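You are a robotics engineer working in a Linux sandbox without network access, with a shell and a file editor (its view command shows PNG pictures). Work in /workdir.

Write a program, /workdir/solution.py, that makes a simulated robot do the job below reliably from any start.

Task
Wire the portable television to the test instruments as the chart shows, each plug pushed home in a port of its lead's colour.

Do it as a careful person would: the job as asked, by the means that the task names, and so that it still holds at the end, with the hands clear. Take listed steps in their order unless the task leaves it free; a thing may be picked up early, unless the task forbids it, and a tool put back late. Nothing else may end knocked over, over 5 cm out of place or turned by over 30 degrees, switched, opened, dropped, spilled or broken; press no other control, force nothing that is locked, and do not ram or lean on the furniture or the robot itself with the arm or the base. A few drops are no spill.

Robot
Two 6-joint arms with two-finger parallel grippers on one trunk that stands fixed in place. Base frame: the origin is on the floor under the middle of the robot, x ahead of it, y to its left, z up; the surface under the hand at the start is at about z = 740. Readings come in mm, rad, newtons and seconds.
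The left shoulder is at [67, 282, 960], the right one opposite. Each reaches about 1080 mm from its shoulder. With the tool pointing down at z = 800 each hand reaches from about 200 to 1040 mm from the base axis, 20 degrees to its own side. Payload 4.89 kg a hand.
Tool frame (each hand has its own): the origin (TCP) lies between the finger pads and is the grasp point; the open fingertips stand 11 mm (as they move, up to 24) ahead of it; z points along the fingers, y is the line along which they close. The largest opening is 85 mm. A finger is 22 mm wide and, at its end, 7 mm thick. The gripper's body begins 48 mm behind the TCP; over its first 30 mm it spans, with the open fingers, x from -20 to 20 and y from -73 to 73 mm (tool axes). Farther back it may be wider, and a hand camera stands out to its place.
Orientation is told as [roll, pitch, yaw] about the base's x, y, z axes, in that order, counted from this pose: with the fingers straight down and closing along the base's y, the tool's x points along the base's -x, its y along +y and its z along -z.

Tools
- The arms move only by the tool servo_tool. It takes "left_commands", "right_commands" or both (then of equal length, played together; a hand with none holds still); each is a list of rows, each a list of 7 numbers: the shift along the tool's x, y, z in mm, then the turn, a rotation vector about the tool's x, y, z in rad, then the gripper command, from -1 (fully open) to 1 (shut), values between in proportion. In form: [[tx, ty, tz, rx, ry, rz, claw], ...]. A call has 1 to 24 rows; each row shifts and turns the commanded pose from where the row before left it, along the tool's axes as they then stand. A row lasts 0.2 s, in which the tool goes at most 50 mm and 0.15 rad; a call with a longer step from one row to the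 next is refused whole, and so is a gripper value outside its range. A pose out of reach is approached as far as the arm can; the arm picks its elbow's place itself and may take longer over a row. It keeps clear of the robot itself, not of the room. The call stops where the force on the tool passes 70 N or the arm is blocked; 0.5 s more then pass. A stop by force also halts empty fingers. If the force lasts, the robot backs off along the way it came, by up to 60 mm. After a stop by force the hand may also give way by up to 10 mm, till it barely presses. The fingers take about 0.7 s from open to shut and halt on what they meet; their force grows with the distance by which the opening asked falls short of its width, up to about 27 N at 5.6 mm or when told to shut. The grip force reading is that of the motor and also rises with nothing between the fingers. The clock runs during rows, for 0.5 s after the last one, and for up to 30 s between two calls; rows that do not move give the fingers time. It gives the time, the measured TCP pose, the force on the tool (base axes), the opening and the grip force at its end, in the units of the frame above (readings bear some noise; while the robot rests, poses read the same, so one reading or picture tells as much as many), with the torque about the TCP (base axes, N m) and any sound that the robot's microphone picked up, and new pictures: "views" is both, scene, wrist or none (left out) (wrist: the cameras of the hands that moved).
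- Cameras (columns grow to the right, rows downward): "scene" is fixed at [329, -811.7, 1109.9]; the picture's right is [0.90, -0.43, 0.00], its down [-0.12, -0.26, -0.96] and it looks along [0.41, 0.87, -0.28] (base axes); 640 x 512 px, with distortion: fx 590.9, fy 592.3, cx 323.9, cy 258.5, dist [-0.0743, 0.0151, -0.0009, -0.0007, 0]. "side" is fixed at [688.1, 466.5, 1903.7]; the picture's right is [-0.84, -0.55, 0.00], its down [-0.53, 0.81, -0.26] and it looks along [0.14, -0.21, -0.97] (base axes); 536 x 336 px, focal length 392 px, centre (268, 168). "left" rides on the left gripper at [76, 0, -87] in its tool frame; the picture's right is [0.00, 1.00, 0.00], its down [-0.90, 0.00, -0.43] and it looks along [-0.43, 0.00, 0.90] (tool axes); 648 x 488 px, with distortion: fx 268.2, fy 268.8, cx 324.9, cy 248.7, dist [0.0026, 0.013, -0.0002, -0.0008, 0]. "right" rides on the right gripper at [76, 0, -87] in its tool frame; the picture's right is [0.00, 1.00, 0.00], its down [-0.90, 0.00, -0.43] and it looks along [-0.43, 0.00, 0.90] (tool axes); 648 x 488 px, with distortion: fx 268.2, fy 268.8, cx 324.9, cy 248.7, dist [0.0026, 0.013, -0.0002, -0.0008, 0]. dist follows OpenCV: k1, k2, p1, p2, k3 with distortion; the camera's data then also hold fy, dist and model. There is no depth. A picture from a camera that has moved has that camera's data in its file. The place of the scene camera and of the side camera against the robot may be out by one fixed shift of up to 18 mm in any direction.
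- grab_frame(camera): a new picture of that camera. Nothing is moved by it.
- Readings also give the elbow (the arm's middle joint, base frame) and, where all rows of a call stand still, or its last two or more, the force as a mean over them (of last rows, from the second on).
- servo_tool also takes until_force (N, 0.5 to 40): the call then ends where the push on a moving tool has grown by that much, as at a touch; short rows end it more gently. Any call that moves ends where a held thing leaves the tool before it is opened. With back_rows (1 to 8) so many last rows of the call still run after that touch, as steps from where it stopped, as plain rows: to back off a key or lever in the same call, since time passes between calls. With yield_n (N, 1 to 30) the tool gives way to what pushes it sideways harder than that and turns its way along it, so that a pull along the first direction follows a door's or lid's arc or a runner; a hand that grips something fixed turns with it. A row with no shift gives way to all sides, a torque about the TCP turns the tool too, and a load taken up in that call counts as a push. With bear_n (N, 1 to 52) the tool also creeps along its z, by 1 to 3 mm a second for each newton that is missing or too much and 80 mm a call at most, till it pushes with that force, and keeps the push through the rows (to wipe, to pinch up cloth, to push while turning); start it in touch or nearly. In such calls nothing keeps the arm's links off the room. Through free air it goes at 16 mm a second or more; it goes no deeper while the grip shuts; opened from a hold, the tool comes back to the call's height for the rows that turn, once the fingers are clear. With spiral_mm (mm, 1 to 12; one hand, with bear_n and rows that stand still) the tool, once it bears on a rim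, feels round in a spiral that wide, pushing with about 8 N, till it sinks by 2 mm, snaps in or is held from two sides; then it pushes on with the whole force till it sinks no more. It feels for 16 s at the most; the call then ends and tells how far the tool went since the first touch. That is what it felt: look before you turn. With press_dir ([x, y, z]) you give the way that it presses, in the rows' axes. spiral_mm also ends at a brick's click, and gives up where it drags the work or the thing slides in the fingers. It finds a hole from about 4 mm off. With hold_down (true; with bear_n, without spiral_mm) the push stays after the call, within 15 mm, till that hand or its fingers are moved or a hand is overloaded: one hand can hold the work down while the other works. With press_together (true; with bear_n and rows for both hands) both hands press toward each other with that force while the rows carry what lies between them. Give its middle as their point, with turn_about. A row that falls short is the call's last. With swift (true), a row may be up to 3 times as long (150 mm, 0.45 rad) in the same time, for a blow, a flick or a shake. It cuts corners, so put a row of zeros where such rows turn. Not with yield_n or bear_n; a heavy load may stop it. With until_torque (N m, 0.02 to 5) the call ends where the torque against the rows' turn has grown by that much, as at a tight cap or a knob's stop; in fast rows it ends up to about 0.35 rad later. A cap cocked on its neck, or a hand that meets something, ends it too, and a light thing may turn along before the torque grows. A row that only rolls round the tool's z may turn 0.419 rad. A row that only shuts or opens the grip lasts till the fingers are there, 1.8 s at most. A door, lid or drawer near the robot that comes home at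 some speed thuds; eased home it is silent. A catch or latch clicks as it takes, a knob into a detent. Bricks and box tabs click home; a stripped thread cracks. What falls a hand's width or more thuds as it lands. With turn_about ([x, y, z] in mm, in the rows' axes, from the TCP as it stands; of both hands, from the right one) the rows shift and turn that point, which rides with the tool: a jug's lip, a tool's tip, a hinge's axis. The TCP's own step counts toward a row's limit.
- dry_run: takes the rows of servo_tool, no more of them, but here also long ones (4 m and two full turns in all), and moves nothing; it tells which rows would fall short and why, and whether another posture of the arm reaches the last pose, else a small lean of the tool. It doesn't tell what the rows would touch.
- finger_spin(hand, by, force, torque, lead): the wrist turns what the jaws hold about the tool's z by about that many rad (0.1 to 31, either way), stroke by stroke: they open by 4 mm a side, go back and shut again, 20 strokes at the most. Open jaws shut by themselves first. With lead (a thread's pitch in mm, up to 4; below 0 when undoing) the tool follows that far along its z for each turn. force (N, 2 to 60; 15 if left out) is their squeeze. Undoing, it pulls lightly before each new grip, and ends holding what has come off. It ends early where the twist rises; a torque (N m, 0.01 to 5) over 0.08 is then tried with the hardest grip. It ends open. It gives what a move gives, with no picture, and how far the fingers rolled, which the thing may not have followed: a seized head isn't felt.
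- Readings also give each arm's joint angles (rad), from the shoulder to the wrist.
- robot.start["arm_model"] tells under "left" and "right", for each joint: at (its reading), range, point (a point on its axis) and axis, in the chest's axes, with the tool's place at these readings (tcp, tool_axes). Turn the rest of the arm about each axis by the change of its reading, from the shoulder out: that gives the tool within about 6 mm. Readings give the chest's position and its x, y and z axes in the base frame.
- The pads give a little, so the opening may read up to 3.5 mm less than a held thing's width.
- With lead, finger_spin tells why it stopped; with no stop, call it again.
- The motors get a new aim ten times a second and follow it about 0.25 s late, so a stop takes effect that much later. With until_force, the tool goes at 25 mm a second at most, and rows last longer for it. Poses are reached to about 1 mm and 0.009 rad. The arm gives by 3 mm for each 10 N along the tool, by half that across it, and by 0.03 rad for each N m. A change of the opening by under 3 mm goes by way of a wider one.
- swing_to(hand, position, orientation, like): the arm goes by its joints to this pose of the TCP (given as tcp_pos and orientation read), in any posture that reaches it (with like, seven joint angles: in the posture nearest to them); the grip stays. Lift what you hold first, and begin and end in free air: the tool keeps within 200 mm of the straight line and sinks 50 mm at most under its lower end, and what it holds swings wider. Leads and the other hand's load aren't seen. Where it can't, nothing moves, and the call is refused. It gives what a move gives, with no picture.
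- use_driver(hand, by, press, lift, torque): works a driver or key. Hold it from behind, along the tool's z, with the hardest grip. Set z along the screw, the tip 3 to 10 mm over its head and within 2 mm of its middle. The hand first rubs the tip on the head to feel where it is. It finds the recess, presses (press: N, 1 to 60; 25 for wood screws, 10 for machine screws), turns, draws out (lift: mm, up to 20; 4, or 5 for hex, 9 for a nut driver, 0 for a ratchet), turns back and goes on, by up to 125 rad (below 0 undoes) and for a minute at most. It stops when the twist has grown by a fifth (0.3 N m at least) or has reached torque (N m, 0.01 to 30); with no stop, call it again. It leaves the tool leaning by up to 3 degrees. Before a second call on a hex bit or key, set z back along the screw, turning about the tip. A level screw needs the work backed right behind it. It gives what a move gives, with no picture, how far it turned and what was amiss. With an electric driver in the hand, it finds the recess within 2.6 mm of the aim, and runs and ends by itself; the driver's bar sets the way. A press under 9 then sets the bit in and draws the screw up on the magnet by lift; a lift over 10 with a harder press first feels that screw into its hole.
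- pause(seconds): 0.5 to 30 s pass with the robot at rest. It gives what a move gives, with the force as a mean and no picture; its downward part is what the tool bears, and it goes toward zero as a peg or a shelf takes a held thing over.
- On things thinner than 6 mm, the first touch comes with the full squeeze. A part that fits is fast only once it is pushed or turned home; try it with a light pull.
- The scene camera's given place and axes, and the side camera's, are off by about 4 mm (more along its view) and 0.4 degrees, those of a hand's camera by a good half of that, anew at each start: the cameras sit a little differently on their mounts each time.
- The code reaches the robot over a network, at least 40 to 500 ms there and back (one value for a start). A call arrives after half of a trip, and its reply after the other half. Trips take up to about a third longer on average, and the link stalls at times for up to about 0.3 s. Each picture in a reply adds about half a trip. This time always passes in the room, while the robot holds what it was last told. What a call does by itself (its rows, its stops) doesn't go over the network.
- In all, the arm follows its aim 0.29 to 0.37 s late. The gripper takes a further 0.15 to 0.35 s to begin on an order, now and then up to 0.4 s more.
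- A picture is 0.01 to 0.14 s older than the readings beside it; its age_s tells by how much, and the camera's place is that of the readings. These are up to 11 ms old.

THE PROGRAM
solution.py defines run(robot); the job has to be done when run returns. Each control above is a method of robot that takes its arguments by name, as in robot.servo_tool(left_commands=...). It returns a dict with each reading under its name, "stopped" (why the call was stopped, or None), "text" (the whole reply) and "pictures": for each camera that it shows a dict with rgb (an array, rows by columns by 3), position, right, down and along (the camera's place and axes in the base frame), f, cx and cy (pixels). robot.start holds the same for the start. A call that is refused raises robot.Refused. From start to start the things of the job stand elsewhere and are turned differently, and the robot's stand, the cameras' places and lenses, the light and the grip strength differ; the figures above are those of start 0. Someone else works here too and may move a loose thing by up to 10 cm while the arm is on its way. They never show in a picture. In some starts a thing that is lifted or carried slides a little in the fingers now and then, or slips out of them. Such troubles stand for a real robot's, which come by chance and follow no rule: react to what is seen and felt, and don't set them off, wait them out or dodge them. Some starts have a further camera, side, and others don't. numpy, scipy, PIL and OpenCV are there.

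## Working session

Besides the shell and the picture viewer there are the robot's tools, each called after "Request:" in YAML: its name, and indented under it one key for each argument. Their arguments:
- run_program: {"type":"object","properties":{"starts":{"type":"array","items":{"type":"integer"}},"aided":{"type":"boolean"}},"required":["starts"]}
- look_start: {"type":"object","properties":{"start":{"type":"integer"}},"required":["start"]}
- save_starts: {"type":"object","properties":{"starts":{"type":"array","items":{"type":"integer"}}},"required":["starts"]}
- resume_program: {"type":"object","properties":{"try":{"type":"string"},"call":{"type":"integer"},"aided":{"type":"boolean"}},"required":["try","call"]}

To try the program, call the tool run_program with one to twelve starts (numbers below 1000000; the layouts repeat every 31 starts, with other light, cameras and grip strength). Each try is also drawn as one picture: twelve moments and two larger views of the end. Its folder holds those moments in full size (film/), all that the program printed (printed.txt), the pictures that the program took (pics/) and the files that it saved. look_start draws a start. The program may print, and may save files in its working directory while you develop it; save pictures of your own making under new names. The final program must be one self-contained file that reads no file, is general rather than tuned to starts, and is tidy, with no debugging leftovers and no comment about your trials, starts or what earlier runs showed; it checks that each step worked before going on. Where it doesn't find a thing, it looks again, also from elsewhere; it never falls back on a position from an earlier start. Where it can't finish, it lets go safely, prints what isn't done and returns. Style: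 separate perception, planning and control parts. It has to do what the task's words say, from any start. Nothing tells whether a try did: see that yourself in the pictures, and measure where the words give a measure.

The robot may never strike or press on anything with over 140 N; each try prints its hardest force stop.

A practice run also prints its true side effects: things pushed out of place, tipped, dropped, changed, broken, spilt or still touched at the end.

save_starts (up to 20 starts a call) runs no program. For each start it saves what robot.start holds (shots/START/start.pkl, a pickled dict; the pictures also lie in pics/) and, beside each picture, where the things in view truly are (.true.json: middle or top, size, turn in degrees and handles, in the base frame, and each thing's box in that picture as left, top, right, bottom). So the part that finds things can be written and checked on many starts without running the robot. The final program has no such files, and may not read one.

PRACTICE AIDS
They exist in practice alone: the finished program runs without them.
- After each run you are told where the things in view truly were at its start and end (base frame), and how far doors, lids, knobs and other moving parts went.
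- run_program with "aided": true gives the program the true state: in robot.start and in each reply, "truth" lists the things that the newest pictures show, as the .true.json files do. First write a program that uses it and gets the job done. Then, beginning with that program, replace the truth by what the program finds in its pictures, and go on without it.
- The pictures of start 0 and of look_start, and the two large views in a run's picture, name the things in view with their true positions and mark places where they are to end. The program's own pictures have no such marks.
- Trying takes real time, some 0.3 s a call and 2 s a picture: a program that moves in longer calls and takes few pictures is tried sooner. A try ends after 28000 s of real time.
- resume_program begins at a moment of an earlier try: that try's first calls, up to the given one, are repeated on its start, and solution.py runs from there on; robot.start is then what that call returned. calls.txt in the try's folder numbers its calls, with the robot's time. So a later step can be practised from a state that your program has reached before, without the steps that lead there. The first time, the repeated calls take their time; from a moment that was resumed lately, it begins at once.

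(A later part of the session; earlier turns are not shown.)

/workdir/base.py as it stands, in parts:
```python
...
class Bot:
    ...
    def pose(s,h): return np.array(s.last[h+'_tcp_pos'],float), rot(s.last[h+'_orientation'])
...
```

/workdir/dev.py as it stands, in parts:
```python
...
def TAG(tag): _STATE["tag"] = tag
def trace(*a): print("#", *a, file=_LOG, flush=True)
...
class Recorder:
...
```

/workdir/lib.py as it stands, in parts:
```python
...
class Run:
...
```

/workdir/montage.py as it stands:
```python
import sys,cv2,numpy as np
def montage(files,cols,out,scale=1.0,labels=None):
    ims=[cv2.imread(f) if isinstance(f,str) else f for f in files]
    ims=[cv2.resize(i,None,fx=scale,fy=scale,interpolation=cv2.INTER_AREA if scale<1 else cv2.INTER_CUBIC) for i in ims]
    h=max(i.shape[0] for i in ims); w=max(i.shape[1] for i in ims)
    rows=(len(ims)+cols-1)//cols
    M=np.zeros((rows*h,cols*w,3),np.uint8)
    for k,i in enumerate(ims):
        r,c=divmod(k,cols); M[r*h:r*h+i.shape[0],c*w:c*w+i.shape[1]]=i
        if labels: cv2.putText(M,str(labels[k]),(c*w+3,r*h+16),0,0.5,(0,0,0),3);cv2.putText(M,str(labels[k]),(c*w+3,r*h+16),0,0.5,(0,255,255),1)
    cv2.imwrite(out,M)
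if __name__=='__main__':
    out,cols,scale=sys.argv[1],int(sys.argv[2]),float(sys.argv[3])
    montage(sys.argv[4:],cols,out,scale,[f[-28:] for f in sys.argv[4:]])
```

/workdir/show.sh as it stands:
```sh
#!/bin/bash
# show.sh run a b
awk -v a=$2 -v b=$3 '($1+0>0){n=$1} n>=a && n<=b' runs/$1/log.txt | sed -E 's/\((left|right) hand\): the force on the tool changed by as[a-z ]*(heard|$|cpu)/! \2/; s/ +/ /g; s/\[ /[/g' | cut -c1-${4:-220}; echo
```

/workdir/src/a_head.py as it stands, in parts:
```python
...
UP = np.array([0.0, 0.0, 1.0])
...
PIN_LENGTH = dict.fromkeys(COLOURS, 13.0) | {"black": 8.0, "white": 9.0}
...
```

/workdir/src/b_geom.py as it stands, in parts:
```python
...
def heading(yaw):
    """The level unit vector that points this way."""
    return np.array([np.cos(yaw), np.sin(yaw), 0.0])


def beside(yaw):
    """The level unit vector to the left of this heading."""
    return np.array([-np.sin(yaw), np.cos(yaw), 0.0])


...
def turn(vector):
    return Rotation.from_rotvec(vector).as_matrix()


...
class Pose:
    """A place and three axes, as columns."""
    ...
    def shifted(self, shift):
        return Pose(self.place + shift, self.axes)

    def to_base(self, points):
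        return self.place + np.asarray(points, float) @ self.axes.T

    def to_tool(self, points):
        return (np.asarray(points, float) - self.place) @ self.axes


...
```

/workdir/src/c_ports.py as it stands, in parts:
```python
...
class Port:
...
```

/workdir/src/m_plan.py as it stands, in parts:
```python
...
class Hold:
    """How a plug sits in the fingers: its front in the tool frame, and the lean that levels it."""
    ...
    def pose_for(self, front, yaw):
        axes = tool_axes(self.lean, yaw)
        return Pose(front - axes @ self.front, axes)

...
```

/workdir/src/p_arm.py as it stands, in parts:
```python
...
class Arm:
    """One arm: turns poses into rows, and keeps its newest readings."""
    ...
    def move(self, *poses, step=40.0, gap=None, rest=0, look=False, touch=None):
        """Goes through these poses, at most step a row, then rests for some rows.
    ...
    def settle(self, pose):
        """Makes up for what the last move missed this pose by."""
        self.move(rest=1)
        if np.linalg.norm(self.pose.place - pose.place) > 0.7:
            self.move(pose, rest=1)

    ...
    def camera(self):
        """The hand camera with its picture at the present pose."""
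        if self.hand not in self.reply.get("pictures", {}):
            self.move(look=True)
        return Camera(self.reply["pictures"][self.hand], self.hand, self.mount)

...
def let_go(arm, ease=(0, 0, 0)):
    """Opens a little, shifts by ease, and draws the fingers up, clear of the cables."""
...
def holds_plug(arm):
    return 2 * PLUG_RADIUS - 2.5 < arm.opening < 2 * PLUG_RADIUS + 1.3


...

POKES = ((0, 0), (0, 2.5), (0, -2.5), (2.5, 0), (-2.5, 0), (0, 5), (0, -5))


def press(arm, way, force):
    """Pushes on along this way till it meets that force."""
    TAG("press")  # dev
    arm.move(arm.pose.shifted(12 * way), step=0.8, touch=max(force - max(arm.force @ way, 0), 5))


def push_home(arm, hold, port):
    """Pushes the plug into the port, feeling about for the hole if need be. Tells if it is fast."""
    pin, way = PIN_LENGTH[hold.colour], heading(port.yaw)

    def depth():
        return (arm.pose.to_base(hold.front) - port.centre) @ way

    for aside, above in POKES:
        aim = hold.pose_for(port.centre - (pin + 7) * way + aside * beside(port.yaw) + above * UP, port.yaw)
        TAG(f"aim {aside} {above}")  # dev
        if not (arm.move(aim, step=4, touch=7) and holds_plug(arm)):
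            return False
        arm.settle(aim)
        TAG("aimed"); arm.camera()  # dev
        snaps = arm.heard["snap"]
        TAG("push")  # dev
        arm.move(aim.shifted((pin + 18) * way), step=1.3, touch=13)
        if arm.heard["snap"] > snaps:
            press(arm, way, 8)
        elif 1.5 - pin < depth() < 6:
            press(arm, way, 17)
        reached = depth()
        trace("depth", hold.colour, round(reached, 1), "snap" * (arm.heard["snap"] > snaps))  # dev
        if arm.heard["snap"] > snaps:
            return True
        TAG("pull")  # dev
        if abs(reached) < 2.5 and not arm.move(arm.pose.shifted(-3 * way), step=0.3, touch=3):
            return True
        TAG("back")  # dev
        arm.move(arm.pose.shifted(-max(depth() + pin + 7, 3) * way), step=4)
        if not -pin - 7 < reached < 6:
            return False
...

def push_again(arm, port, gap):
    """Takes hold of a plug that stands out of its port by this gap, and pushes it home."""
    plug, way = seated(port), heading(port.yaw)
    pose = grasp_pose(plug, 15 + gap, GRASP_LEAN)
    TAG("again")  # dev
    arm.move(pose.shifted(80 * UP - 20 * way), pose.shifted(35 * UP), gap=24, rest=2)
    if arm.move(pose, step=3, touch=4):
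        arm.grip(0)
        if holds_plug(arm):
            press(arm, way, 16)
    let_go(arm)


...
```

```bash
cd /workdir && python3 summ.py 012 | cut -c1-700; echo; grep -h -E "^[0-9]+ (aimed|push|press) |^# depth" runs/012_start1/log.txt | sed -E 's/ +/ /g' | cut -c1-170 | head -70
```

```text
start1 | WHI st:yel@27 st:bla@41 S S | YEL S S | BLA S S | RED S S | BLU S S | GRE S S | ORA S S == All leads are plugged in and were seen to be home.
start3 | YEL S S | WHI S S | BLA S S | RED S S | BLU st:gre@194 st:ora@208 S S | GRE S S | ORA S S == All leads are plugged in and were seen to be home.
start6 | YEL st:whi@27 S S | BLA S S | WHI S S | RED S S | GRE st:blu@205 lay!@213 S S | BLU S DRAG@297 DRAG@320 drag!@325 SHED@329 S | ORA S S gap:whi2.0/100@417 == All leads are plugged in and were seen to be home.
start9 | WHI S S | YEL S S | BLA S S | RED S DRAG@173 S | BLU st:gre@206 S S | GRE down!@268 S S | ORA S S == All leads are plugged in and were seen to be home.
start11 | BLU st:gre@28 st:gre@42 S S | GRE st:red@86 S S | WHI st:yel@143 S S | YEL S S | BLA S S | RED S S | ORA S S == All leads are plugged in and were seen to be home.
start12 | YEL S S | WHI S S | BLA S S | RED S S | GRE st:blu@200 st:blu@214 S S | ORA S S | BLU S S == All leads are plugged in and were seen to be home.
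start13 | WHI S S | RED S S | YEL S S | BLA S S | GRE st:blu@193 S S | ORA st:blu@251 S S | BLU S S gap:whi2.0/146@364 == All leads are plugged in and were seen to be home.
start14 | WHI S down!@51 S | YEL st:red@67 st:red@70 S S | BLA S S | RED S S | GRE S S | BLU S S | ORA S S == All leads are plugged in and were seen to be home.
start15 | WHI st:yel@27 st:yel@41 S S | YEL S S | BLA S S | RED S S | BLU st:gre@222 S S | GRE S S | ORA S S == All leads are plugged in and were seen to be home.
start37 | YEL st:whi@27 S S | BLA S S | WHI S S | RED S S | GRE st:blu@206 S S | BLU S MISS@300 DRAG@307 DRAG@330 drag!@334 MISS@357 DRAG@373 drag!@377 -4 -5 -14 -14 -5 -14 -14 FAIL@437 gap:blu-8.0/-68@442 S | ORA S S == All leads are plugged in and were seen to be home.

68 aimed l t207 [845.3 306.7 795.6] [ 0 -20 0] F [-0.5 0.1 -0.3] o 12.9 PIC 
69 push l t211 [861.3 306.5 795.8] [ 0 -20 0] F [0.3 0.2 0.3] o 12.9 row 18 (left hand): the force on the tool changed by as muc heard: snap 
70 press l t212 [861.4 306.5 795.9] [ 0 -20 0] F [-1. 0.1 -1.3] o 12.9 row 4 (left hand): the force on the tool changed by as much 
# depth white -0.2 snap
87 aimed l t257 [846.1 77.4 795.8] [ 0 -20 0] F [ 0.8 0.4 -0.1] o 12.8 PIC 
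88 push l t260 [860.6 77.5 796.4] [ 0 -20 0] F [ 3. 0.2 -0.8] o 12.8 row 15 (left hand): the force on the tool changed by as muc 
89 press l t263 [862.6 77.4 796.2] [ 0 -20 0] F [-1.8 1.2 0.6] o 12.8 row 11 (left hand): the force on the tool changed by as muc heard: snap 
# depth white 0.4 snap
107 aimed l t317 [841.9 38.9 796.7] [ 0 -20 -1] F [-0.2 0.6 -0.5] o 12.7 PIC 
108 push l t322 [861.5 38.4 797.6] [ 0 -19 0] F [-0.3 0.7 -0.4] o 12.7 row 21 (left hand): the force on the tool changed by as muc heard: snap 
109 press l t323 [861.4 38.5 797.4] [ 0 -20 0] F [-1.1 0.8 0.7] o 12.7 row 4 (left hand): the force on the tool changed by as much 
# depth yellow -0.1 snap
126 aimed l t366 [842. 261.6 795.4] [ 0 -20 0] F [ 0.1 -1.1 0.1] o 12.5 PIC 
127 push l t371 [861. 261.8 796.1] [ 0 -20 0] F [-1.3 0. -1.2] o 12.5 row 20 (left hand): the force on the tool changed by as muc heard: snap 
128 press l t372 [861.1 261.8 796.3] [ 0 -20 0] F [-0.3 0.9 -1. ] o 12.5 row 5 (left hand): the force on the tool changed by as much 
# depth yellow -0.6 snap
146 aimed l t430 [847.4 388.6 795.8] [ 0 -20 0] F [-0.1 0.3 0. ] o 12.7 PIC 
147 push l t434 [861.6 388.2 796. ] [ 0 -20 -1] F [-1.4 -0.9 -1.4] o 12.7 row 16 (left hand): the force on the tool changed by as muc heard: snap 
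148 press l t435 [861.8 388.1 796.2] [ 0 -19 -1] F [ 0.1 0.1 -1.1] o 12.7 row 4 (left hand): the force on the tool changed by as much 
# depth black -0.4 snap
167 aimed l t487 [846.9 116.5 796.5] [ 0 -20 -1] F [-0.2 1.4 0.6] o 12.7 PIC 
168 push l t490 [860.1 116.9 796.8] [ 0 -20 -1] F [ 5.3 -1.8 -0.1] o 12.7 row 14 (left hand): the force on the tool changed by as muc 
169 press l t493 [861.9 116.6 796.8] [ 0 -20 0] F [ 0.3 -0.3 0. ] o 12.7 row 11 (left hand): the force on the tool changed by as muc heard: snap 
# depth black -0.5 snap
190 aimed l t564 [841.1 216.2 796.6] [ 0 -20 0] F [-0.1 -0.6 0.7] o 12.6 PIC 
191 push l t568 [859.4 216.8 796.4] [ 0 -20 0] F [ 7.2 -2.7 -0.5] o 12.6 row 18 (left hand): the force on the tool changed by as muc heard: snap 
192 press l t569 [859.5 216.7 796.6] [ 0 -20 0] F [-0.2 -0.7 -0.5] o 12.6 row 6 (left hand): the force on the tool changed by as much 
# depth red -2.2 snap
208 aimed l t616 [841.3 -0.5 795.7] [ 0 -20 0] F [-0.1 -0.1 -1.3] o 12.9 PIC 
209 push l t620 [859. -0.2 795.7] [ 0 -20 0] F [ 3.6 0.6 -2.2] o 12.9 row 18 (left hand): the force on the tool changed by as muc 
210 press l t623 [861.2 -0. 795.8] [ 0 -20 0] F [-1.2 0.6 -0.7] o 12.9 row 11 (left hand): the force on the tool changed by as muc heard: snap 
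# depth red -0.2 snap
230 aimed r t698 [ 840.1 -320.5 797.3] [ 0 -20 0] F [ 1. -0.4 0. ] o 12.6 PIC 
231 push r t702 [ 858.6 -320.5 796.4] [ 0 -20 0] F [ 5.8 0.1 -2. ] o 12.6 row 17 (right hand): the force on the tool changed by as mu 
232 press r t704 [ 860.3 -320.4 796.5] [ 0 -20 0] F [ 0.3 0.4 -0.5] o 12.6 row 11 (right hand): the force on the tool changed by as mu heard: snap 
# depth blue -0.1 snap
249 aimed r t750 [841. -78.6 796.4] [ 0 -20 0] F [ 0.1 0. -0.2] o 12.9 PIC 
250 push r t754 [861. -78.5 796.5] [ 0 -20 0] F [-0.1 -0.2 -1. ] o 12.9 row 20 (right hand): the force on the tool changed by as mu heard: snap 
251 press r t756 [861.1 -78.5 796.7] [ 0 -19 0] F [-0.6 -0.4 -0.9] o 12.9 row 5 (right hand): the force on the tool changed by as muc 
# depth blue -0.6 snap
270 aimed r t817 [842.3 -39.1 796.7] [ 0 -20 0] F [ 0.2 1. -0.3] o 12.9 PIC 
271 push r t821 [859.5 -39.2 796.4] [ 0 -20 0] F [ 5. 0.1 -1.3] o 12.9 row 17 (right hand): the force on the tool changed by as mu 
272 press r t824 [861.5 -39.1 796.6] [ 0 -19 0] F [ 0.1 -0.5 0.5] o 12.9 row 10 (right hand): the force on the tool changed by as mu heard: snap 
# depth green -0.7 snap
290 aimed r t872 [ 840.9 -270.3 796.6] [ 0 -20 0] F [1.1 0.5 0.3] o 12.7 PIC 
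291 push r t876 [ 860.9 -270.3 796. ] [ 0 -20 0] F [-1.1 0. -1.4] o 12.7 row 21 (right hand): the force on the tool changed by as mu heard: snap 
292 press r t878 [ 861. -270.4 796.2] [ 0 -20 0] F [-0.4 0.5 -1.6] o 12.7 row 5 (right hand): the force on the tool changed by as muc 
# depth green 0.2 snap
310 aimed r t940 [ 840.3 -390.6 796.7] [ 0 -20 0] F [ 0.2 -0.3 0.2] o 12.6 PIC 
311 push r t945 [ 860.2 -390.4 796.7] [ 0 -20 0] F [-1.5 0. -0.7] o 12.6 row 20 (right hand): the force on the tool changed by as mu heard: snap 
312 press r t947 [ 860.3 -390.4 796.9] [ 0 -19 0] F [-0.1 0.2 -1.2] o 12.6 row 5 (right hand): the force on the tool changed by as muc 
# depth orange -0.6 snap
331 aimed r t999 [ 841.2 -117.7 796.8] [ 0 -20 -1] F [-0.1 -0.3 -0.1] o 12.6 PIC 
332 push r t1003 [ 860. -117.3 796.8] [ 0 -20 0] F [-1.6 -0.3 -1. ] o 12.6 row 20 (right hand): the force on the tool changed by as mu heard: snap 
333 press r t1005 [ 860. -117.3 796.8] [ 0 -20 0] F [-1.6 0. -0.9] o 12.6 row 4 (right hand): the force on the tool changed by as muc 
# depth orange -1.0 snap
```

```bash
cd /workdir && ./show.sh 012_start37 280 470 200 | grep -v -E "let go|empty|local|^# seen" | head -150; cat pics.py lib.py
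```

```text
# fit <blu 758.3 -184.6 746.5 60d s0.42> -44 free -31 rise -4.0 pitch -6
# option <blu 758.3 -184.6 746.5 60d s0.42> [884.3 -78.9 776.1] [25.] (26, array([0., 0., 0.]), 32)
294 above r t886 [745.6 -205.8 825.6] [0 -20 60] F [0.6 0.2 0.1] o 0.0 
295 enter r t889 [747.4 -204.6 781. ] [0 -20 60] F [0.4 -1.3 0. ] o 0.0 
296 hover r t891 [746.3 -204.1 781.8] [0 -20 61] F [0.1 -0.5 0.3] o 26.0 PIC 
# held [29.6 55.3 67.6] [56.3] [199.4]
297 down r t892 [746.5 -204.3 767.4] [0 -20 60] F [0. 0.5 -0.4] o 26.0 
298 shut r t894 [746.6 -204.5 767.5] [0 -20 60] F [0.2 -1. -0.1] o 3.4 
# MISSED blue
# drag [876.1 -175. 743. ] (array([813.6, -175.8, 764.5]), 23, array([773.6, -175.8, 772.5]), <blu 836.1 -175.3 746.5 0d s0.00>)
308 cable r t934 [813.8 -176.4 819.8] [0 0 -10] F [-0.5 -1.1 -0.6] o 17.7 cpu1.7
309 cable r t938 [814.3 -175.5 765.5] [0 0 -10] F [0.5 0. 0.5] o 17.7 
310 cable r t939 [814.3 -175.5 765.5] [0 0 -10] F [0.2 0.3 -0.1] o 2.8 
311 drag r t943 [774.9 -175.8 772.4] [0 0 1] F [-0.2 0.1 -0.2] o 2.8 
312 drag r t944 [774.8 -175.6 765.8] [0 0 1] F [-0.6 0.1 0.1] o 2.8 
# fit <blu 758.2 -174.6 746.5 38d s0.40> -41 free -21 rise -6.0 pitch -9
# option <blu 757.1 -176.8 737.8 38d s0.40> [884.3 -78.9 776.1] [25.] (26, array([-37.3, 9.2, 0. ]), 73)
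# drag [757.1 -176.8 737.8] (array([717.2, -214.7, 764.5]), 33, array([639.9, -194. , 772.5]), <blu 694.4 -186.0 746.5 8d s0.00>)
331 cable r t1026 [716.5 -213.8 818.8] [0 0 73] F [-0.6 -0.2 0.3] o 18.1 cpu1.4
332 cable r t1029 [718.5 -214.8 764.3] [0 0 72] F [-0.9 -0.2 2.5] o 18.1 
333 cable r t1031 [718.5 -214.7 764.3] [0 0 72] F [-0.3 -1. 0.5] o 3.1 
334 drag r t1033 [705.3 -213.3 773.5] [0 0 63] F [1.8 -1.3 0.9] o 3.1 row 8 ! 
335 drag r t1034 [706.4 -213.6 765.3] [0 0 63] F [2.5 -0.9 0.8] o 3.1 
# fit <blu 757.0 -186.2 746.5 28d s0.41> -46 free -38 rise -3.0 pitch -4
# option <blu 757.0 -186.2 746.5 28d s0.41> [884.3 -78.9 776.1] [25.] (21, array([-2.8, 5.3, 0. ]), 73)
351 above r t1107 [729.8 -191.8 823.8] [0 -20 28] F [-0.1 0.2 -0.1] o 0.1 
352 enter r t1110 [731.5 -199.5 781.7] [0 -20 28] F [-0.2 0.2 0.5] o 0.1 
353 hover r t1111 [732.9 -199. 781.7] [0 -20 28] F [0.4 -0.9 -0.6] o 20.8 PIC 
# held [31.5 52.8 52. ] [40.3] [177.5]
354 down r t1113 [731.3 -199.3 767.3] [0 -20 28] F [-0.3 0.2 -0.1] o 20.8 
355 shut r t1115 [731.3 -199.4 767.3] [0 -20 28] F [0.6 -0.2 0.5] o 2.6 
# MISSED blue
# fit <blu 752.1 -191.2 746.5 31d s0.41> -49 free -27 rise -7.0 pitch -14
# option <blu 755.5 -191.9 735.0 27d s0.41> [884.3 -78.9 776.1] [26.] (21, array([-34.9, 2.3, 0. ]), 98)
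# drag [755.5 -191.9 735. ] (array([704.5, -231.4, 764.5]), 41, array([635.3, -191.4, 772.5]), <blu 699.8 -191.7 746.5 -0d s0.00>)
374 cable r t1204 [706.4 -233.1 821.7] [0 0 74] F [1.1 0.7 -0.1] o 17.8 cpu1.5
375 cable r t1208 [705.6 -230.4 764. ] [0 0 75] F [-0.3 -0.2 0.9] o 17.8 
376 cable r t1210 [705.6 -230.5 764.1] [0 0 75] F [1.7 -0.9 0.2] o 3.0 
377 drag r t1212 [702.3 -228.7 773.1] [0 0 69] F [3.1 -1.1 1.2] o 3.0 row 7 ! 
378 drag r t1213 [702.7 -229.2 766.4] [0 0 69] F [3.8 -0.9 0.6] o 3.0 
# fit <blu 847.9 -171.7 746.5 39d s0.91> 390 free 400 rise 1.0 pitch -3
# option <blu 847.9 -171.7 746.5 39d s0.91> [884.3 -78.9 776.1] [16.] (26, array([0., 0., 0.]), 0)
385 above r t1241 [829.3 -185.7 823.4] [0 -20 39] F [0.3 0.2 -0.3] o 0.0 
386 enter r t1244 [829.1 -186.8 781.8] [0 -20 39] F [-0.6 -0.8 -0.5] o 0.0 
387 hover r t1245 [830.6 -186.3 782.2] [0 -20 39] F [0.1 0. 0.1] o 25.7 PIC 
# held [28.7 49.7 102. ] [71.9] [222.8]
388 down r t1247 [829.4 -186.2 766.3] [0 -20 39] F [-0.1 -0.3 -0.2] o 25.7 
389 shut r t1249 [829.4 -186.3 766.4] [0 -20 39] F [-0.1 -0.4 0. ] o 12.7 
390 exit r t1250 [829.4 -186.2 776. ] [0 -20 39] F [0.1 -1.2 0.2] o 12.7 
391 carry r t1256 [818.7 -94.2 795.9] [0 -20 6] F [0.3 0. 0.6] o 12.7 
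392 carry r t1258 [836.1 -79.5 796.5] [0 -20 0] F [0.3 0.3 -0.7] o 12.7 
393 aim 0 0 r t1259 [840.6 -78.7 795.3] [0 -20 0] F [1.1 -1.1 0.9] o 12.7 
394 aim 0 0 r t1260 [840.6 -78.7 795.4] [0 -20 0] F [0.6 0. -0.1] o 12.7 
395 aimed r t1260 [840.6 -78.7 795.4] [0 -20 0] F [0.4 -0.7 -0.5] o 12.7 PIC 
396 push r t1264 [854.7 -78. 796.7] [0 -20 0] F [-0.2 -0.7 1.4] o 12.7 row 16 ! 
397 press r t1267 [855.9 -78.3 796.6] [0 -20 0] F [1.4 0.4 -0.9] o 12.7 row 10 ! 
# depth blue -4.7 
398 back r t1268 [840.8 -79. 796. ] [0 -20 0] F [-0.7 -0.8 -0.7] o 12.7 
399 aim 0 2.5 r t1269 [840.5 -78.9 797.9] [0 -20 0] F [0.9 0.8 0.3] o 12.7 
400 aim 0 2.5 r t1270 [840.5 -79. 797.9] [0 -20 0] F [0.7 0.5 0.2] o 12.7 
401 aimed r t1271 [840.5 -79. 797.9] [0 -20 0] F [0.2 -0.2 1. ] o 12.7 PIC 
402 push r t1275 [854.8 -78.2 796.8] [0 -20 0] F [-1. 1. -2.4] o 12.7 row 16 ! 
403 press r t1277 [855.7 -78.1 796.7] [0 -20 0] F [-1.2 0.9 -2.9] o 12.7 row 10 ! 
# depth blue -5.0 
404 back r t1279 [841.1 -78.1 799.6] [0 -20 0] F [-0.4 0. 1.4] o 12.7 
405 aim 0 -2.5 r t1280 [840.6 -79.5 793.2] [0 -20 0] F [-0.1 -0.2 -0.3] o 12.7 
406 aim 0 -2.5 r t1281 [840.6 -79.4 793.2] [0 -20 0] F [-0.7 -0.4 0.3] o 12.7 
407 aimed r t1281 [840.5 -79.4 793.2] [0 -20 0] F [-0.1 -1.3 -0.3] o 12.7 PIC 
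408 push r t1284 [846.3 -79.5 791.8] [0 -19 0] F [-1. 0.3 0.6] o 12.7 row 10 ! 
# depth blue -14.5 
409 back r t1285 [841.4 -79. 792.3] [0 -20 0] F [-0.4 -0.1 0.9] o 12.7 
410 aim 2.5 0 r t1286 [841. -76.6 796.1] [0 -20 0] F [-0.1 -0.2 0.1] o 12.7 
411 aim 2.5 0 r t1287 [841.1 -76.7 796.2] [0 -20 0] F [0. -1. -1.3] o 12.7 
412 aim 2.5 0 r t1288 [840. -76.3 796.2] [0 -20 0] F [0.3 0. -0.2] o 12.7 
413 aimed r t1289 [839.9 -76.2 796.1] [0 -20 0] F [0.2 0.4 0. ] o 12.7 PIC 
414 push r t1292 [846.5 -76. 796.2] [0 -20 0] F [-1.7 0.1 0.3] o 12.7 row 10 ! 
# depth blue -14.1 
415 back r t1293 [841. -76.5 795.9] [0 -20 0] F [-0.6 0.3 -0.9] o 12.7 
416 aim -2.5 0 r t1294 [840.6 -81.1 795.8] [1 -20 0] F [0.1 0. -0.3] o 12.7 
417 aim -2.5 0 r t1295 [840.5 -81.1 795.8] [0 -20 0] F [0.3 -0.5 0. ] o 12.7 
418 aimed r t1295 [840.5 -81.1 795.8] [0 -20 0] F [-0.4 0.5 1.2] o 12.7 PIC 
419 push r t1299 [855. -78.9 796.7] [1 -20 0] F [0.4 2.7 2. ] o 12.7 row 16 ! 
420 press r t1302 [855.5 -78.8 796.5] [0 -20 0] F [0.2 1.7 1.5] o 12.7 row 9 ! 
# depth blue -5.1 
421 back r t1303 [841.3 -81.4 796. ] [0 -20 0] F [-1. -1. -0.6] o 12.7 
422 aim 0 5 r t1304 [840.4 -78. 801.6] [0 -20 0] F [-0.9 0.2 -0.7] o 12.7 
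423 aim 0 5 r t1305 [840.4 -78.1 801.3] [0 -20 0] F [0.8 -0.4 -0.5] o 12.7 
424 aim 0 5 r t1306 [840.2 -79.1 801.3] [0 -20 0] F [-0.1 0.3 0.3] o 12.7 
425 aimed r t1307 [840.2 -79.1 801.3] [0 -20 0] F [0.1 -0.6 -0.5] o 12.7 PIC 
426 push r t1310 [846.5 -78.8 800.1] [0 -20 0] F [-2.7 0.3 -0.4] o 12.7 row 11 ! 
# depth blue -14.2 
427 back r t1311 [842.3 -79.4 801.1] [0 -20 0] F [-0.6 0. -0.1] o 12.7 
428 aim 0 -5 r t1312 [839.8 -78.9 789.7] [0 -20 0] F [0.8 0. -0.1] o 12.7 
429 aim 0 -5 r t1313 [839.9 -78.9 789.7] [0 -20 0] F [-0.6 -0.4 -0.2] o 12.7 
430 aim 0 -5 r t1314 [840.8 -79.3 790.7] [0 -20 0] F [0.7 0.1 0.9] o 12.7 
431 aimed r t1315 [840.8 -79.2 790.7] [0 -20 0] F [-0.2 -0.4 -0.7] o 12.7 PIC 
432 push r t1317 [846.6 -78.7 791.9] [0 -19 0] F [-0.4 0.3 -0.8] o 12.7 row 10 ! 
# depth blue -14.1 
433 back r t1318 [841.3 -77.8 791.7] [0 -20 0] F [0.1 0.1 -0.9] o 12.7 
434 carry r t1324 [813.6 -166. 784.2] [0 -20 26] F [0.4 0.3 -0.4] o 12.7 
435 lay r t1325 [814.1 -165. 766.9] [0 -20 25] F [0.9 -0.5 0.3] o 12.7 
# FAILED blue
439 inspect r t1341 [827.4 -13.5 872.4] [0 -3 0] F [-0.4 0.2 -0.1] o 0.3 PIC 
440 inspect r t1347 [829.6 -129.1 871. ] [0 -3 0] F [0.1 -0.5 -0.2] o 0.3 PIC 
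441 inspect r t1353 [830.9 -255.3 871.2] [0 -3 0] F [0.3 0. -0.3] o 0.3 PIC 
442 inspect r t1358 [828.2 -368.2 872.2] [0 -3 0] F [0.3 -0.8 -0.1] o 0.3 PIC 
# gap blue 0.5 1.0 112 2
# gap blue -8.0 -4.0 -68 2
443 port r t1371 [821.7 -80.3 877.1] [0 -30 0] F [-0.8 0.8 0.2] o 0.3 PIC 
# shift blue [0.1 -0.1 0. ]
# fit <blu 847.2 -153.0 746.5 14d s0.92> 397 free 397 rise 0.0 pitch -1
# option <blu 847.2 -153.0 746.5 14d s0.92> [884.3 -78.9 776.1] [13.] (26, array([0., 0., 0.]), 0)
447 above r t1386 [823.6 -158.9 826.3] [0 -20 14] F [-0.1 0.4 0.3] o 0.3 
448 enter r t1388 [826. -159.6 780.4] [0 -20 14] F [-0.2 0.2 -0.2] o 0.3 
449 hover r t1390 [825.3 -158.3 782.5] [0 -20 14] F [0.5 -0.4 -0.3] o 25.9 PIC 
# held [31. 52.7 109.6] [71.7] [223.4]
450 down r t1392 [824.4 -158. 766.7] [0 -20 14] F [-0.6 -0.1 0.4] o 25.9 
451 shut r t1394 [824.4 -158. 766.8] [0 -20 14] F [0.9 -0.4 0.2] o 12.7 
452 exit r t1395 [823.5 -157.8 775.7] [0 -20 14] F [0.1 -0.1 -0.2] o 12.7 
453 carry r t1400 [831.4 -78.7 796.4] [0 -20 0] F [-0.1 -0.4 -0.2] o 12.7 
454 carry r t1401 [835.9 -79.1 796.2] [0 -20 0] F [0.4 -0.1 0.2] o 12.7 
455 aim 0 0 r t1402 [840.1 -79.4 797.2] [0 -20 0] F [-0.1 -0.4 0.3] o 12.7 
456 aim 0 0 r t1403 [840.1 -79.3 797.4] [0 -20 0] F [-1.3 0.1 0.1] o 12.7 
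457 aim 0 0 r t1404 [841.8 -78.7 796.4] [0 -20 0] F [0.1 -0.4 0.3] o 12.7 
458 aimed r t1405 [841.8 -78.6 796.5] [0 -20 0] F [0.1 -0.1 0.7] o 12.7 PIC 
459 push r t1409 [857.9 -78.2 797. ] [0 -20 0] F [3.4 0.9 -0.1] o 12.7 row 16 ! 
460 press r t1412 [860. -78.1 796.8] [0 -19 0] F [0.6 0.2 -0.1] o 12.7 row 12 ! heard: snap 
# depth blue -1.2 snap
# order ['orange']
464 port r t1433 [822.9 -391.4 874.5] [0 -30 0] F [0.3 0.1 0.7] o 0.2 PIC 
# shift orange [0.1 0. 0. ]
465 port r t1445 [817.9 -117. 879.2] [0 -30 0] F [0. 0.5 -0.6] o 0.2 PIC 
# shift orange [-0.1 -0.2 0. ]
# fit <ora 823.8 -327.4 746.5 -13d s0.92> 407 free 407 rise 0.0 pitch 0
# fit <ora 801.0 -367.8 746.5 -16d s0.91> 420 free 421 rise -0.5 pitch 0
# option <ora 823.8 -327.4 746.5 -13d s0.92> [884.2 -117.8 776.2] [236. 33.] (26, array([-1.4, -5.8, 0. ]), 3)
# option <ora 801.0 -367.8 746.5 -16d s0.91> [884.1 -390.7 776.2] [14. 160.] (26, array([0., 0., 0.]), 0)
469 above r t1465 [779.4 -362.4 823.7] [0 -20 -16] F [0.2 -0.8 0.6] o 0.2 cpu1.1
470 enter r t1468 [780.2 -361.5 781.1] [0 -20 -16] F [-1.1 -0.2 -0.7] o 0.2 

from lib import *
# pics.py cols scale crop(0/1) run:n,n,n ...
cols,scale,crop=int(sys.argv[1]),float(sys.argv[2]),int(sys.argv[3]); ims=[];lab=[]
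for a in sys.argv[4:]:
    d,ns=a.split(':'); r=Run(d)
    for n in ns.split(','):
        rng=range(int(n.split('-')[0]),int(n.split('-')[-1])+1)
        for k in rng:
            if k<=len(r.calls) and r.calls[k-1]["pics"]:
                im=r.im(k)
                im=np.clip(im*(125/np.median(im[:260])),0,255).astype(np.uint8)
                ims.append(im[{0:np.s_[:,:],1:np.s_[0:350,110:540],2:np.s_[190:370,245:405],3:np.s_[0:290,:]}[crop]]); lab.append(f"{d.split('start')[1]}:{k} {r.calls[k-1]['tag']}")
montage(ims,cols,'v/a.png',scale,lab)
import pickle,time,sys,glob,json,os
for f in sorted(glob.glob('/workdir/src/[a-z]_*.py')): exec(compile(open(f).read(),f,'exec'))
np.set_printoptions(precision=2,suppress=True,linewidth=200)
from montage import montage
PAL=dict(black=(40,40,40),white=(255,255,255),yellow=(0,220,255),red=(0,0,230),green=(0,180,0),blue=(255,80,0),orange=(0,130,255))
def paint(maps):
    out=np.zeros(maps[0].shape+(3,),np.float32)+np.array([150,130,140])
    for m,c in zip(maps,COLOURS): out=out*(1-m[...,None])+m[...,None]*np.array(PAL[c])
    return out.astype(np.uint8)
def load_all(f):
    out=[]
    with open(f,'rb') as h:
        while True:
            try: out.append(pickle.load(h))
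            except EOFError: return out
class Run:
    def __init__(s,d):
        s.d=d if '/' in d else '/workdir/runs/'+d; s.calls=load_all(s.d+'/calls.pkl'); s.kept=load_all(s.d+'/kept.pkl')
        fs=sorted((f[:-5] for f in glob.glob(s.d+'/pics/*.json') if not os.path.basename(f).startswith('000')),key=lambda f:int(os.path.basename(f).split('_')[0]))
        ns=[c['n'] for c in s.calls if c['pics']]; s.files=dict(zip(ns,fs[len(fs)-len(ns):]))
        if len(fs)!=len(ns): print('pic count',len(fs),len(ns))
    def get(s,key,n=10**9):
        v=[k[key] for m,k in s.kept if key in k and m<=n]
        return v[-1] if v else [k[key] for m,k in s.kept if key in k][0]
    def ports(s,n=10**9): return [Port(p['centre'],p['yaw'],p['colour']) for p in s.get('ports',n)]
    def cam(s,n):
        h=s.calls[n-1]['pics'][0]; f=s.files[n]
        p=json.load(open(f+'.json')); p['rgb']=cv2.imread(f+'.png')[...,::-1].copy()
        return Camera(p,h,s.get('mounts',n)[h])
    def pose(s,n):
        c=s.calls[n-1];h=c['hand']
        return Pose(np.array(c[h+'_tcp_pos'],float),Rotation.from_euler('xyz',c[h+'_orientation']).as_matrix()@TOOL_DOWN)
    def im(s,n): return s.cam(n).rgb[...,::-1].copy()
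if os.path.exists('/workdir/v/a.png'): os.remove('/workdir/v/a.png')
QUIET=False
def trace(*a):
    if not QUIET: print('  ',*a)
Plug.__repr__ = lambda p: f"<{p.colour[:3]} {p.front[0]:.0f} {p.front[1]:.0f} {p.front[2]:.0f} {np.degrees(p.yaw):.0f}d s{p.score:.2f}>"
```

```bash
cd /workdir && cat exp.py; ls ex; cat ex/$(ls ex | tail -1); sed -n 395,399p runs/012_start37/calls.txt | cut -c1-200; python3 - <<'E'
from lib import *
r=Run('012_start37')
for n in (395,396,397,402,403,419,420,458,459,460):
    c=r.calls[n-1]; print(n,c['tag'],c['right_tcp_pos'],np.degrees(c['right_orientation']).round(1),c['right_ft_force'],c['right_wrist_torque'])
print(r.calls[396]['text'])
E
```

```text
import sys,glob
src=''.join(open(f).read() for f in sorted(glob.glob('/workdir/src/[a-z]_*.py')))+open('/workdir/dev.py').read()+'\n'+open(sys.argv[1]).read()
compile(src,'solution.py','exec'); open('/workdir/solution.py','w').write(src); print('exp built')
e1.py
e2.py
def run(robot):
    robot = Recorder(robot)
    arm = Arm(robot, "right"); arm.claw = 1.0
    def shot():
        arm._read(robot.servo_tool(right_commands=[[0,0,0,0,0,0,arm.claw]], views="both"))
    TAG("held")
    let_go(arm); shot()
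    arm.grip(1.0); shot()
    for yaw in (0, -0.7, 0.7):
        if arm.opening < 0.9: break
        TAG("shed")
        axes = tool_axes(0.85, yaw)
        low = Pose(np.r_[arm.pose.place[:2] + [20, 0], BENCH_Z + 90], axes)
        arm.move(low, touch=5, gap=40); shot()
        arm.move(low.shifted(-40 * axes[:, 2]), touch=5); shot()
        arm.grip(1.0)
    shot()
    arm.move(Pose(np.array([750, -100, 880.]), tool_axes(0.4)), touch=6, look=True)
    arm.move(Pose(np.array([820, -200, 875.]), tool_axes(0.05)), touch=6, look=True)
395 1260.4 s servo_tool
396 1264.2 s servo_tool
397 1266.8 s servo_tool
398 1268.2 s servo_tool
399 1269.1 s servo_tool
395 aimed [840.6, -78.7, 795.4] [ -0.2 -19.9   0. ] [0.4, -0.7, -0.5] [-0.03, 0.02, 0.03]
396 push [854.7, -78.0, 796.7] [ -0.2 -19.8   0. ] [-0.2, -0.7, 1.4] [0.02, -0.08, 0.02]
397 press [855.9, -78.3, 796.6] [ -0.1 -19.8   0. ] [1.4, 0.4, -0.9] [0.06, -0.09, 0.03]
402 push [854.8, -78.2, 796.8] [ -0.3 -19.8   0. ] [-1.0, 1.0, -2.4] [0.04, 0.07, 0.03]
403 press [855.7, -78.1, 796.7] [ -0.3 -19.7   0. ] [-1.2, 0.9, -2.9] [-0.02, 0.04, -0.02]
419 push [855.0, -78.9, 796.7] [  0.6 -20.    0.2] [0.4, 2.7, 2.0] [0.05, -0.13, 0.1]
420 press [855.5, -78.8, 796.5] [  0.2 -20.    0.3] [0.2, 1.7, 1.5] [0.03, -0.17, 0.08]
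458 aimed [841.8, -78.6, 796.5] [  0.  -19.7   0.2] [0.1, -0.1, 0.7] [-0.03, -0.02, 0.02]
459 push [857.9, -78.2, 797.0] [ -0.2 -19.7   0. ] [3.4, 0.9, -0.1] [0.02, -0.06, 0.06]
460 press [860.0, -78.1, 796.8] [  0.1 -19.5   0. ] [0.6, 0.2, -0.1] [0.0, -0.02, 0.01]
time_s: 1266.8
left_tcp_pos: [498.7, 368.2, 1020.0]
left_orientation: [0.002, 0.0, 0.002]
left_ft_force: [0.6, 1.1, -0.8]
left_wrist_torque: [0.0, 0.01, 0.01]
left_opening: 0.0
left_grip_force: 25.4
left_joint angles: [-0.19, -0.124, 0.0, 2.004, 1.881, 1.573, -0.188]
left_elbow: [10.2, 400.7, 1384.4]
right_tcp_pos: [855.9, -78.3, 796.6]
right_orientation: [-0.002, -0.345, 0.0]
right_ft_force: [1.4, 0.4, -0.9]
right_wrist_torque: [0.06, -0.09, 0.03]
right_opening: 12.7
right_grip_force: 31.6
right_joint angles: [0.278, 0.977, 0.0, 1.148, 2.459, 1.665, 0.262]
right_elbow: [397.8, -316.8, 1197.9]
right joints allow a turn about the tool's z of: [2.793, -3.316]
chest position: [0.1, 0.1, 960.0]
chest axes: [[1.0, 0.0, -0.0001], [0.0, 1.0, 0.0], [0.0001, 0.0, 1.0]]
stopped in row 10 (right hand): the force on the tool changed by as much as was asked; the commanded pose now lies on the row's line, as far along as the tool got
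```

```bash
cd /workdir && python3 - <<'E'
import re
p='src/p_arm.py'; s=open(p).read()
a=s.index("POKES = "); b=s.index("def push_again")
new='''POKES = ((0, 0), (0, 2.5), (0, -2.5), (2.5, 0), (-2.5, 0), (0, 5), (0, -5))
ROCKS = ((-0.12, 0), (0.12, 0), (0, -0.09), (0, 0.09))


def press(arm, way, force, distance=10.0):
    """Pushes on along this way till it meets that force. Tells how far the hand went."""
    TAG("press")  # dev
    start = arm.pose
    arm.move(start.shifted(distance * way), step=0.8, touch=force + max(arm.force @ way, 0))
    return (arm.pose.place - start.place) @ way


def plug_depth(arm, hold, port):
    """How far past home the held plug is; below zero, it stands out."""
    return (arm.pose.to_base(hold.front) - port.centre) @ heading(port.yaw)


def seat(arm, hold, port, snaps):
    """Presses a plug whose pin is in the hole till it goes no deeper, and rocks it if it jams.

    snaps is the count of snaps heard before the plug met the port. Tells if it has snapped in.
    """
    way, straight = heading(port.yaw), arm.pose
    for pitch, yaw in ((0, 0), *ROCKS):
        if pitch or yaw:
            TAG(f"rock {pitch} {yaw}")  # dev
            arm.move(straight.turned(pitch * beside(port.yaw) + yaw * UP, port.centre), step=1, touch=8)
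        for _ in range(3):
            force = 12 if arm.heard["snap"] > snaps else 16
            if press(arm, way, force, np.clip(7 - plug_depth(arm, hold, port), 3, 14)) < 0.6:
                break
        if arm.heard["snap"] > snaps or plug_depth(arm, hold, port) > -2.5:
            break
    return arm.heard["snap"] > snaps


def push_home(arm, hold, port):
    """Pushes the plug into the port, feeling about for the hole if need be. Tells if it is fast."""
    pin, way = PIN_LENGTH[hold.colour], heading(port.yaw)
    for aside, above in POKES:
        aim = hold.pose_for(port.centre - (pin + 7) * way + aside * beside(port.yaw) + above * UP, port.yaw)
        TAG(f"aim {aside} {above}")  # dev
        if not (arm.move(aim, step=4, touch=7) and holds_plug(arm)):
            return False
        arm.settle(aim)
        TAG("aimed"); arm.camera()  # dev
        snaps = arm.heard["snap"]
        TAG("push")  # dev
        arm.move(aim.shifted((pin + 18) * way), step=1.3, touch=13)
        entered = 1.5 - pin < plug_depth(arm, hold, port) < 6
        snapped = seat(arm, hold, port, snaps) if entered else arm.heard["snap"] > snaps
        depth = plug_depth(arm, hold, port)
        trace("depth", hold.colour, round(depth, 1), "snap" * snapped)  # dev
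        TAG("pull")  # dev
        if snapped or (abs(depth) < 2.5 and not arm.move(arm.pose.shifted(-3 * way), step=0.3, touch=3)):
            return True
        TAG("back")  # dev
        arm.move(arm.pose.shifted(-max(plug_depth(arm, hold, port) + pin + 7, 3) * way), step=4)
        if not -pin - 7 < depth < 6:
            return False
    return False


'''
s=s[:a]+new+s[b:]
s=s.replace("            press(arm, way, 16)\n    let_go(arm)","            press(arm, way, 16, gap + 7)\n    let_go(arm)")
open(p,'w').write(s)
p='src/b_geom.py'; s=open(p).read()
s=s.replace('''    def to_base(self, points):''','''    def turned(self, vector, about):
        rotation = turn(vector)
        return Pose(about + rotation @ (self.place - about), rotation @ self.axes)

    def to_base(self, points):''',1)
open(p,'w').write(s)
E
cat > ex/e3.py <<'E'
def run(robot):
    robot = Recorder(robot)
    arm = Arm(robot, "right"); arm.claw = 1.0
    port = Port(np.array([884.3, -78.9, 776.1]), 0.0, "blue")
    front = arm.pose.to_tool(port.centre - 20 * heading(0))
    hold = Hold("blue", np.array([front[0], 0, front[2]]), np.radians(20))
    trace(hold)
    arm.move(arm.pose.shifted(31 * heading(0)), step=1.3, touch=13)
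    trace(seat(arm, hold, port, 0), plug_depth(arm, hold, port))
    arm.camera()
    let_go(arm); arm.camera()
E
python3 exp.py ex/e3.py
```

```text
exp built
```

Request:
resume_program:
  try: "012_start37"
  call: 395

```text
start 37: the program ran to its end; ended at 1283 s after 10 calls; force stops 0; side effects: none; picture: runs/013_start37/film.png
truly, at the start (base frame, mm): black test lead middle [698.0, 317.0, 743.0]; black plug middle [795.0, 380.0, 746.0], turned -69.0 degrees; black plug middle [812.0, 335.0, 746.0], turned -69.0 degrees; white test lead middle [703.0, 206.0, 743.0]; white plug middle [803.0, 264.0, 746.0], turned -71.0 degrees; white plug middle [818.0, 219.0, 746.0], turned -71.0 degrees; yellow test lead middle [631.0, 149.0, 743.0]; yellow plug middle [764.0, 163.0, 747.0], turned -86.0 degrees; yellow plug middle [719.0, 89.0, 746.0], turned -105.0 degrees; red test lead middle [719.0, 31.0, 743.0]; red plug middle [835.0, -8.0, 746.0], turned -116.0 degrees; red plug middle [805.0, -38.0, 746.0], turned -118.0 degrees; green test lead middle [629.0, -125.0, 744.0]; green plug middle [739.0, -79.0, 746.0], turned -79.0 degrees; green plug middle [744.0, -129.0, 747.0], turned -81.0 degrees; blue test lead middle [679.0, -173.0, 743.0]
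truly, at the end (base frame, mm): black test lead middle [787.0, 247.0, 763.0]; black plug middle [868.0, 392.0, 776.0], turned -86.0 degrees; black plug middle [875.0, 117.0, 776.0], turned -91.0 degrees; white test lead middle [785.0, 207.0, 760.0]; white plug middle [876.0, 307.0, 776.0], turned -90.0 degrees; white plug middle [875.0, 78.0, 776.0], turned -91.0 degrees; yellow test lead middle [778.0, 151.0, 758.0]; yellow plug middle [878.0, 262.0, 776.0], turned -90.0 degrees; yellow plug middle [877.0, 39.0, 776.0], turned -90.0 degrees; red test lead middle [776.0, 109.0, 759.0]; red plug middle [876.0, 217.0, 776.0], turned -90.0 degrees; red plug middle [877.0, 0.0, 776.0], turned -90.0 degrees; green test lead middle [779.0, -156.0, 758.0]; green plug middle [877.0, -39.0, 776.0], turned -90.0 degrees; green plug middle [877.0, -269.0, 776.0], turned -90.0 degrees; blue test lead middle [781.0, -197.0, 759.0]
```

```bash
cd /workdir && ./show.sh 013_start37 0 50 200; python3 - <<'E'
from lib import *
r=Run('012_start37')
print([ (c['n'],c['tag']) for c in r.calls if c['tag']=='aimed'])
E
```

```text
# Hold(colour='blue', front=array([-15.8, 0. , 26.2]), lean=np.float64(0.3490658503988659))
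1 r t1264 [854.7 -78.3 796.6] [0 -20 0] F [-0.3 -0.2 0.3] o 12.9 row 16 ! 
2 press r t1266 [855.2 -78.3 796.8] [0 -20 0] F [-0.9 0.2 2.2] o 12.9 row 8 ! 
3 rock -0.12 0 r t1268 [852.9 -78.2 792.1] [0 -27 0] F [-0.1 0. -0.1] o 12.9 
4 press r t1270 [855.7 -78.3 791.9] [0 -27 0] F [3.8 1.1 -1.5] o 12.9 row 10 ! 
5 press r t1274 [857.6 -78.3 792.1] [0 -27 0] F [-1.6 -0.5 0.9] o 12.9 row 12 ! heard: snap 
6 press r t1276 [857.5 -78.3 792.1] [0 -27 0] F [-1.3 -1.1 3.2] o 12.9 row 7 ! 
# True -0.7631287821717478
7 press r t1277 [857.5 -78.3 792.1] [0 -27 0] F [1.1 -0.8 2.8] o 12.9 PIC 
8 let go r t1278 [857.4 -78.3 791.3] [0 -27 0] F [0.5 -0.1 -0.4] o 20.6 
9 let go r t1282 [833.5 -78.1 865.3] [0 -27 0] F [0. -0.4 0.2] o 20.6 
10 let go r t1283 [833.5 -78.1 865.2] [0 -27 0] F [1. 0. 0.5] o 20.6 PIC 

[(56, 'aimed'), (75, 'aimed'), (96, 'aimed'), (117, 'aimed'), (137, 'aimed'), (157, 'aimed'), (179, 'aimed'), (197, 'aimed'), (234, 'aimed'), (254, 'aimed'), (276, 'aimed'), (395, 'aimed'), (401, 'aimed'), (407, 'aimed'), (413, 'aimed'), (418, 'aimed'), (425, 'aimed'), (431, 'aimed'), (458, 'aimed'), (479, 'aimed'), (500, 'aimed')]
```

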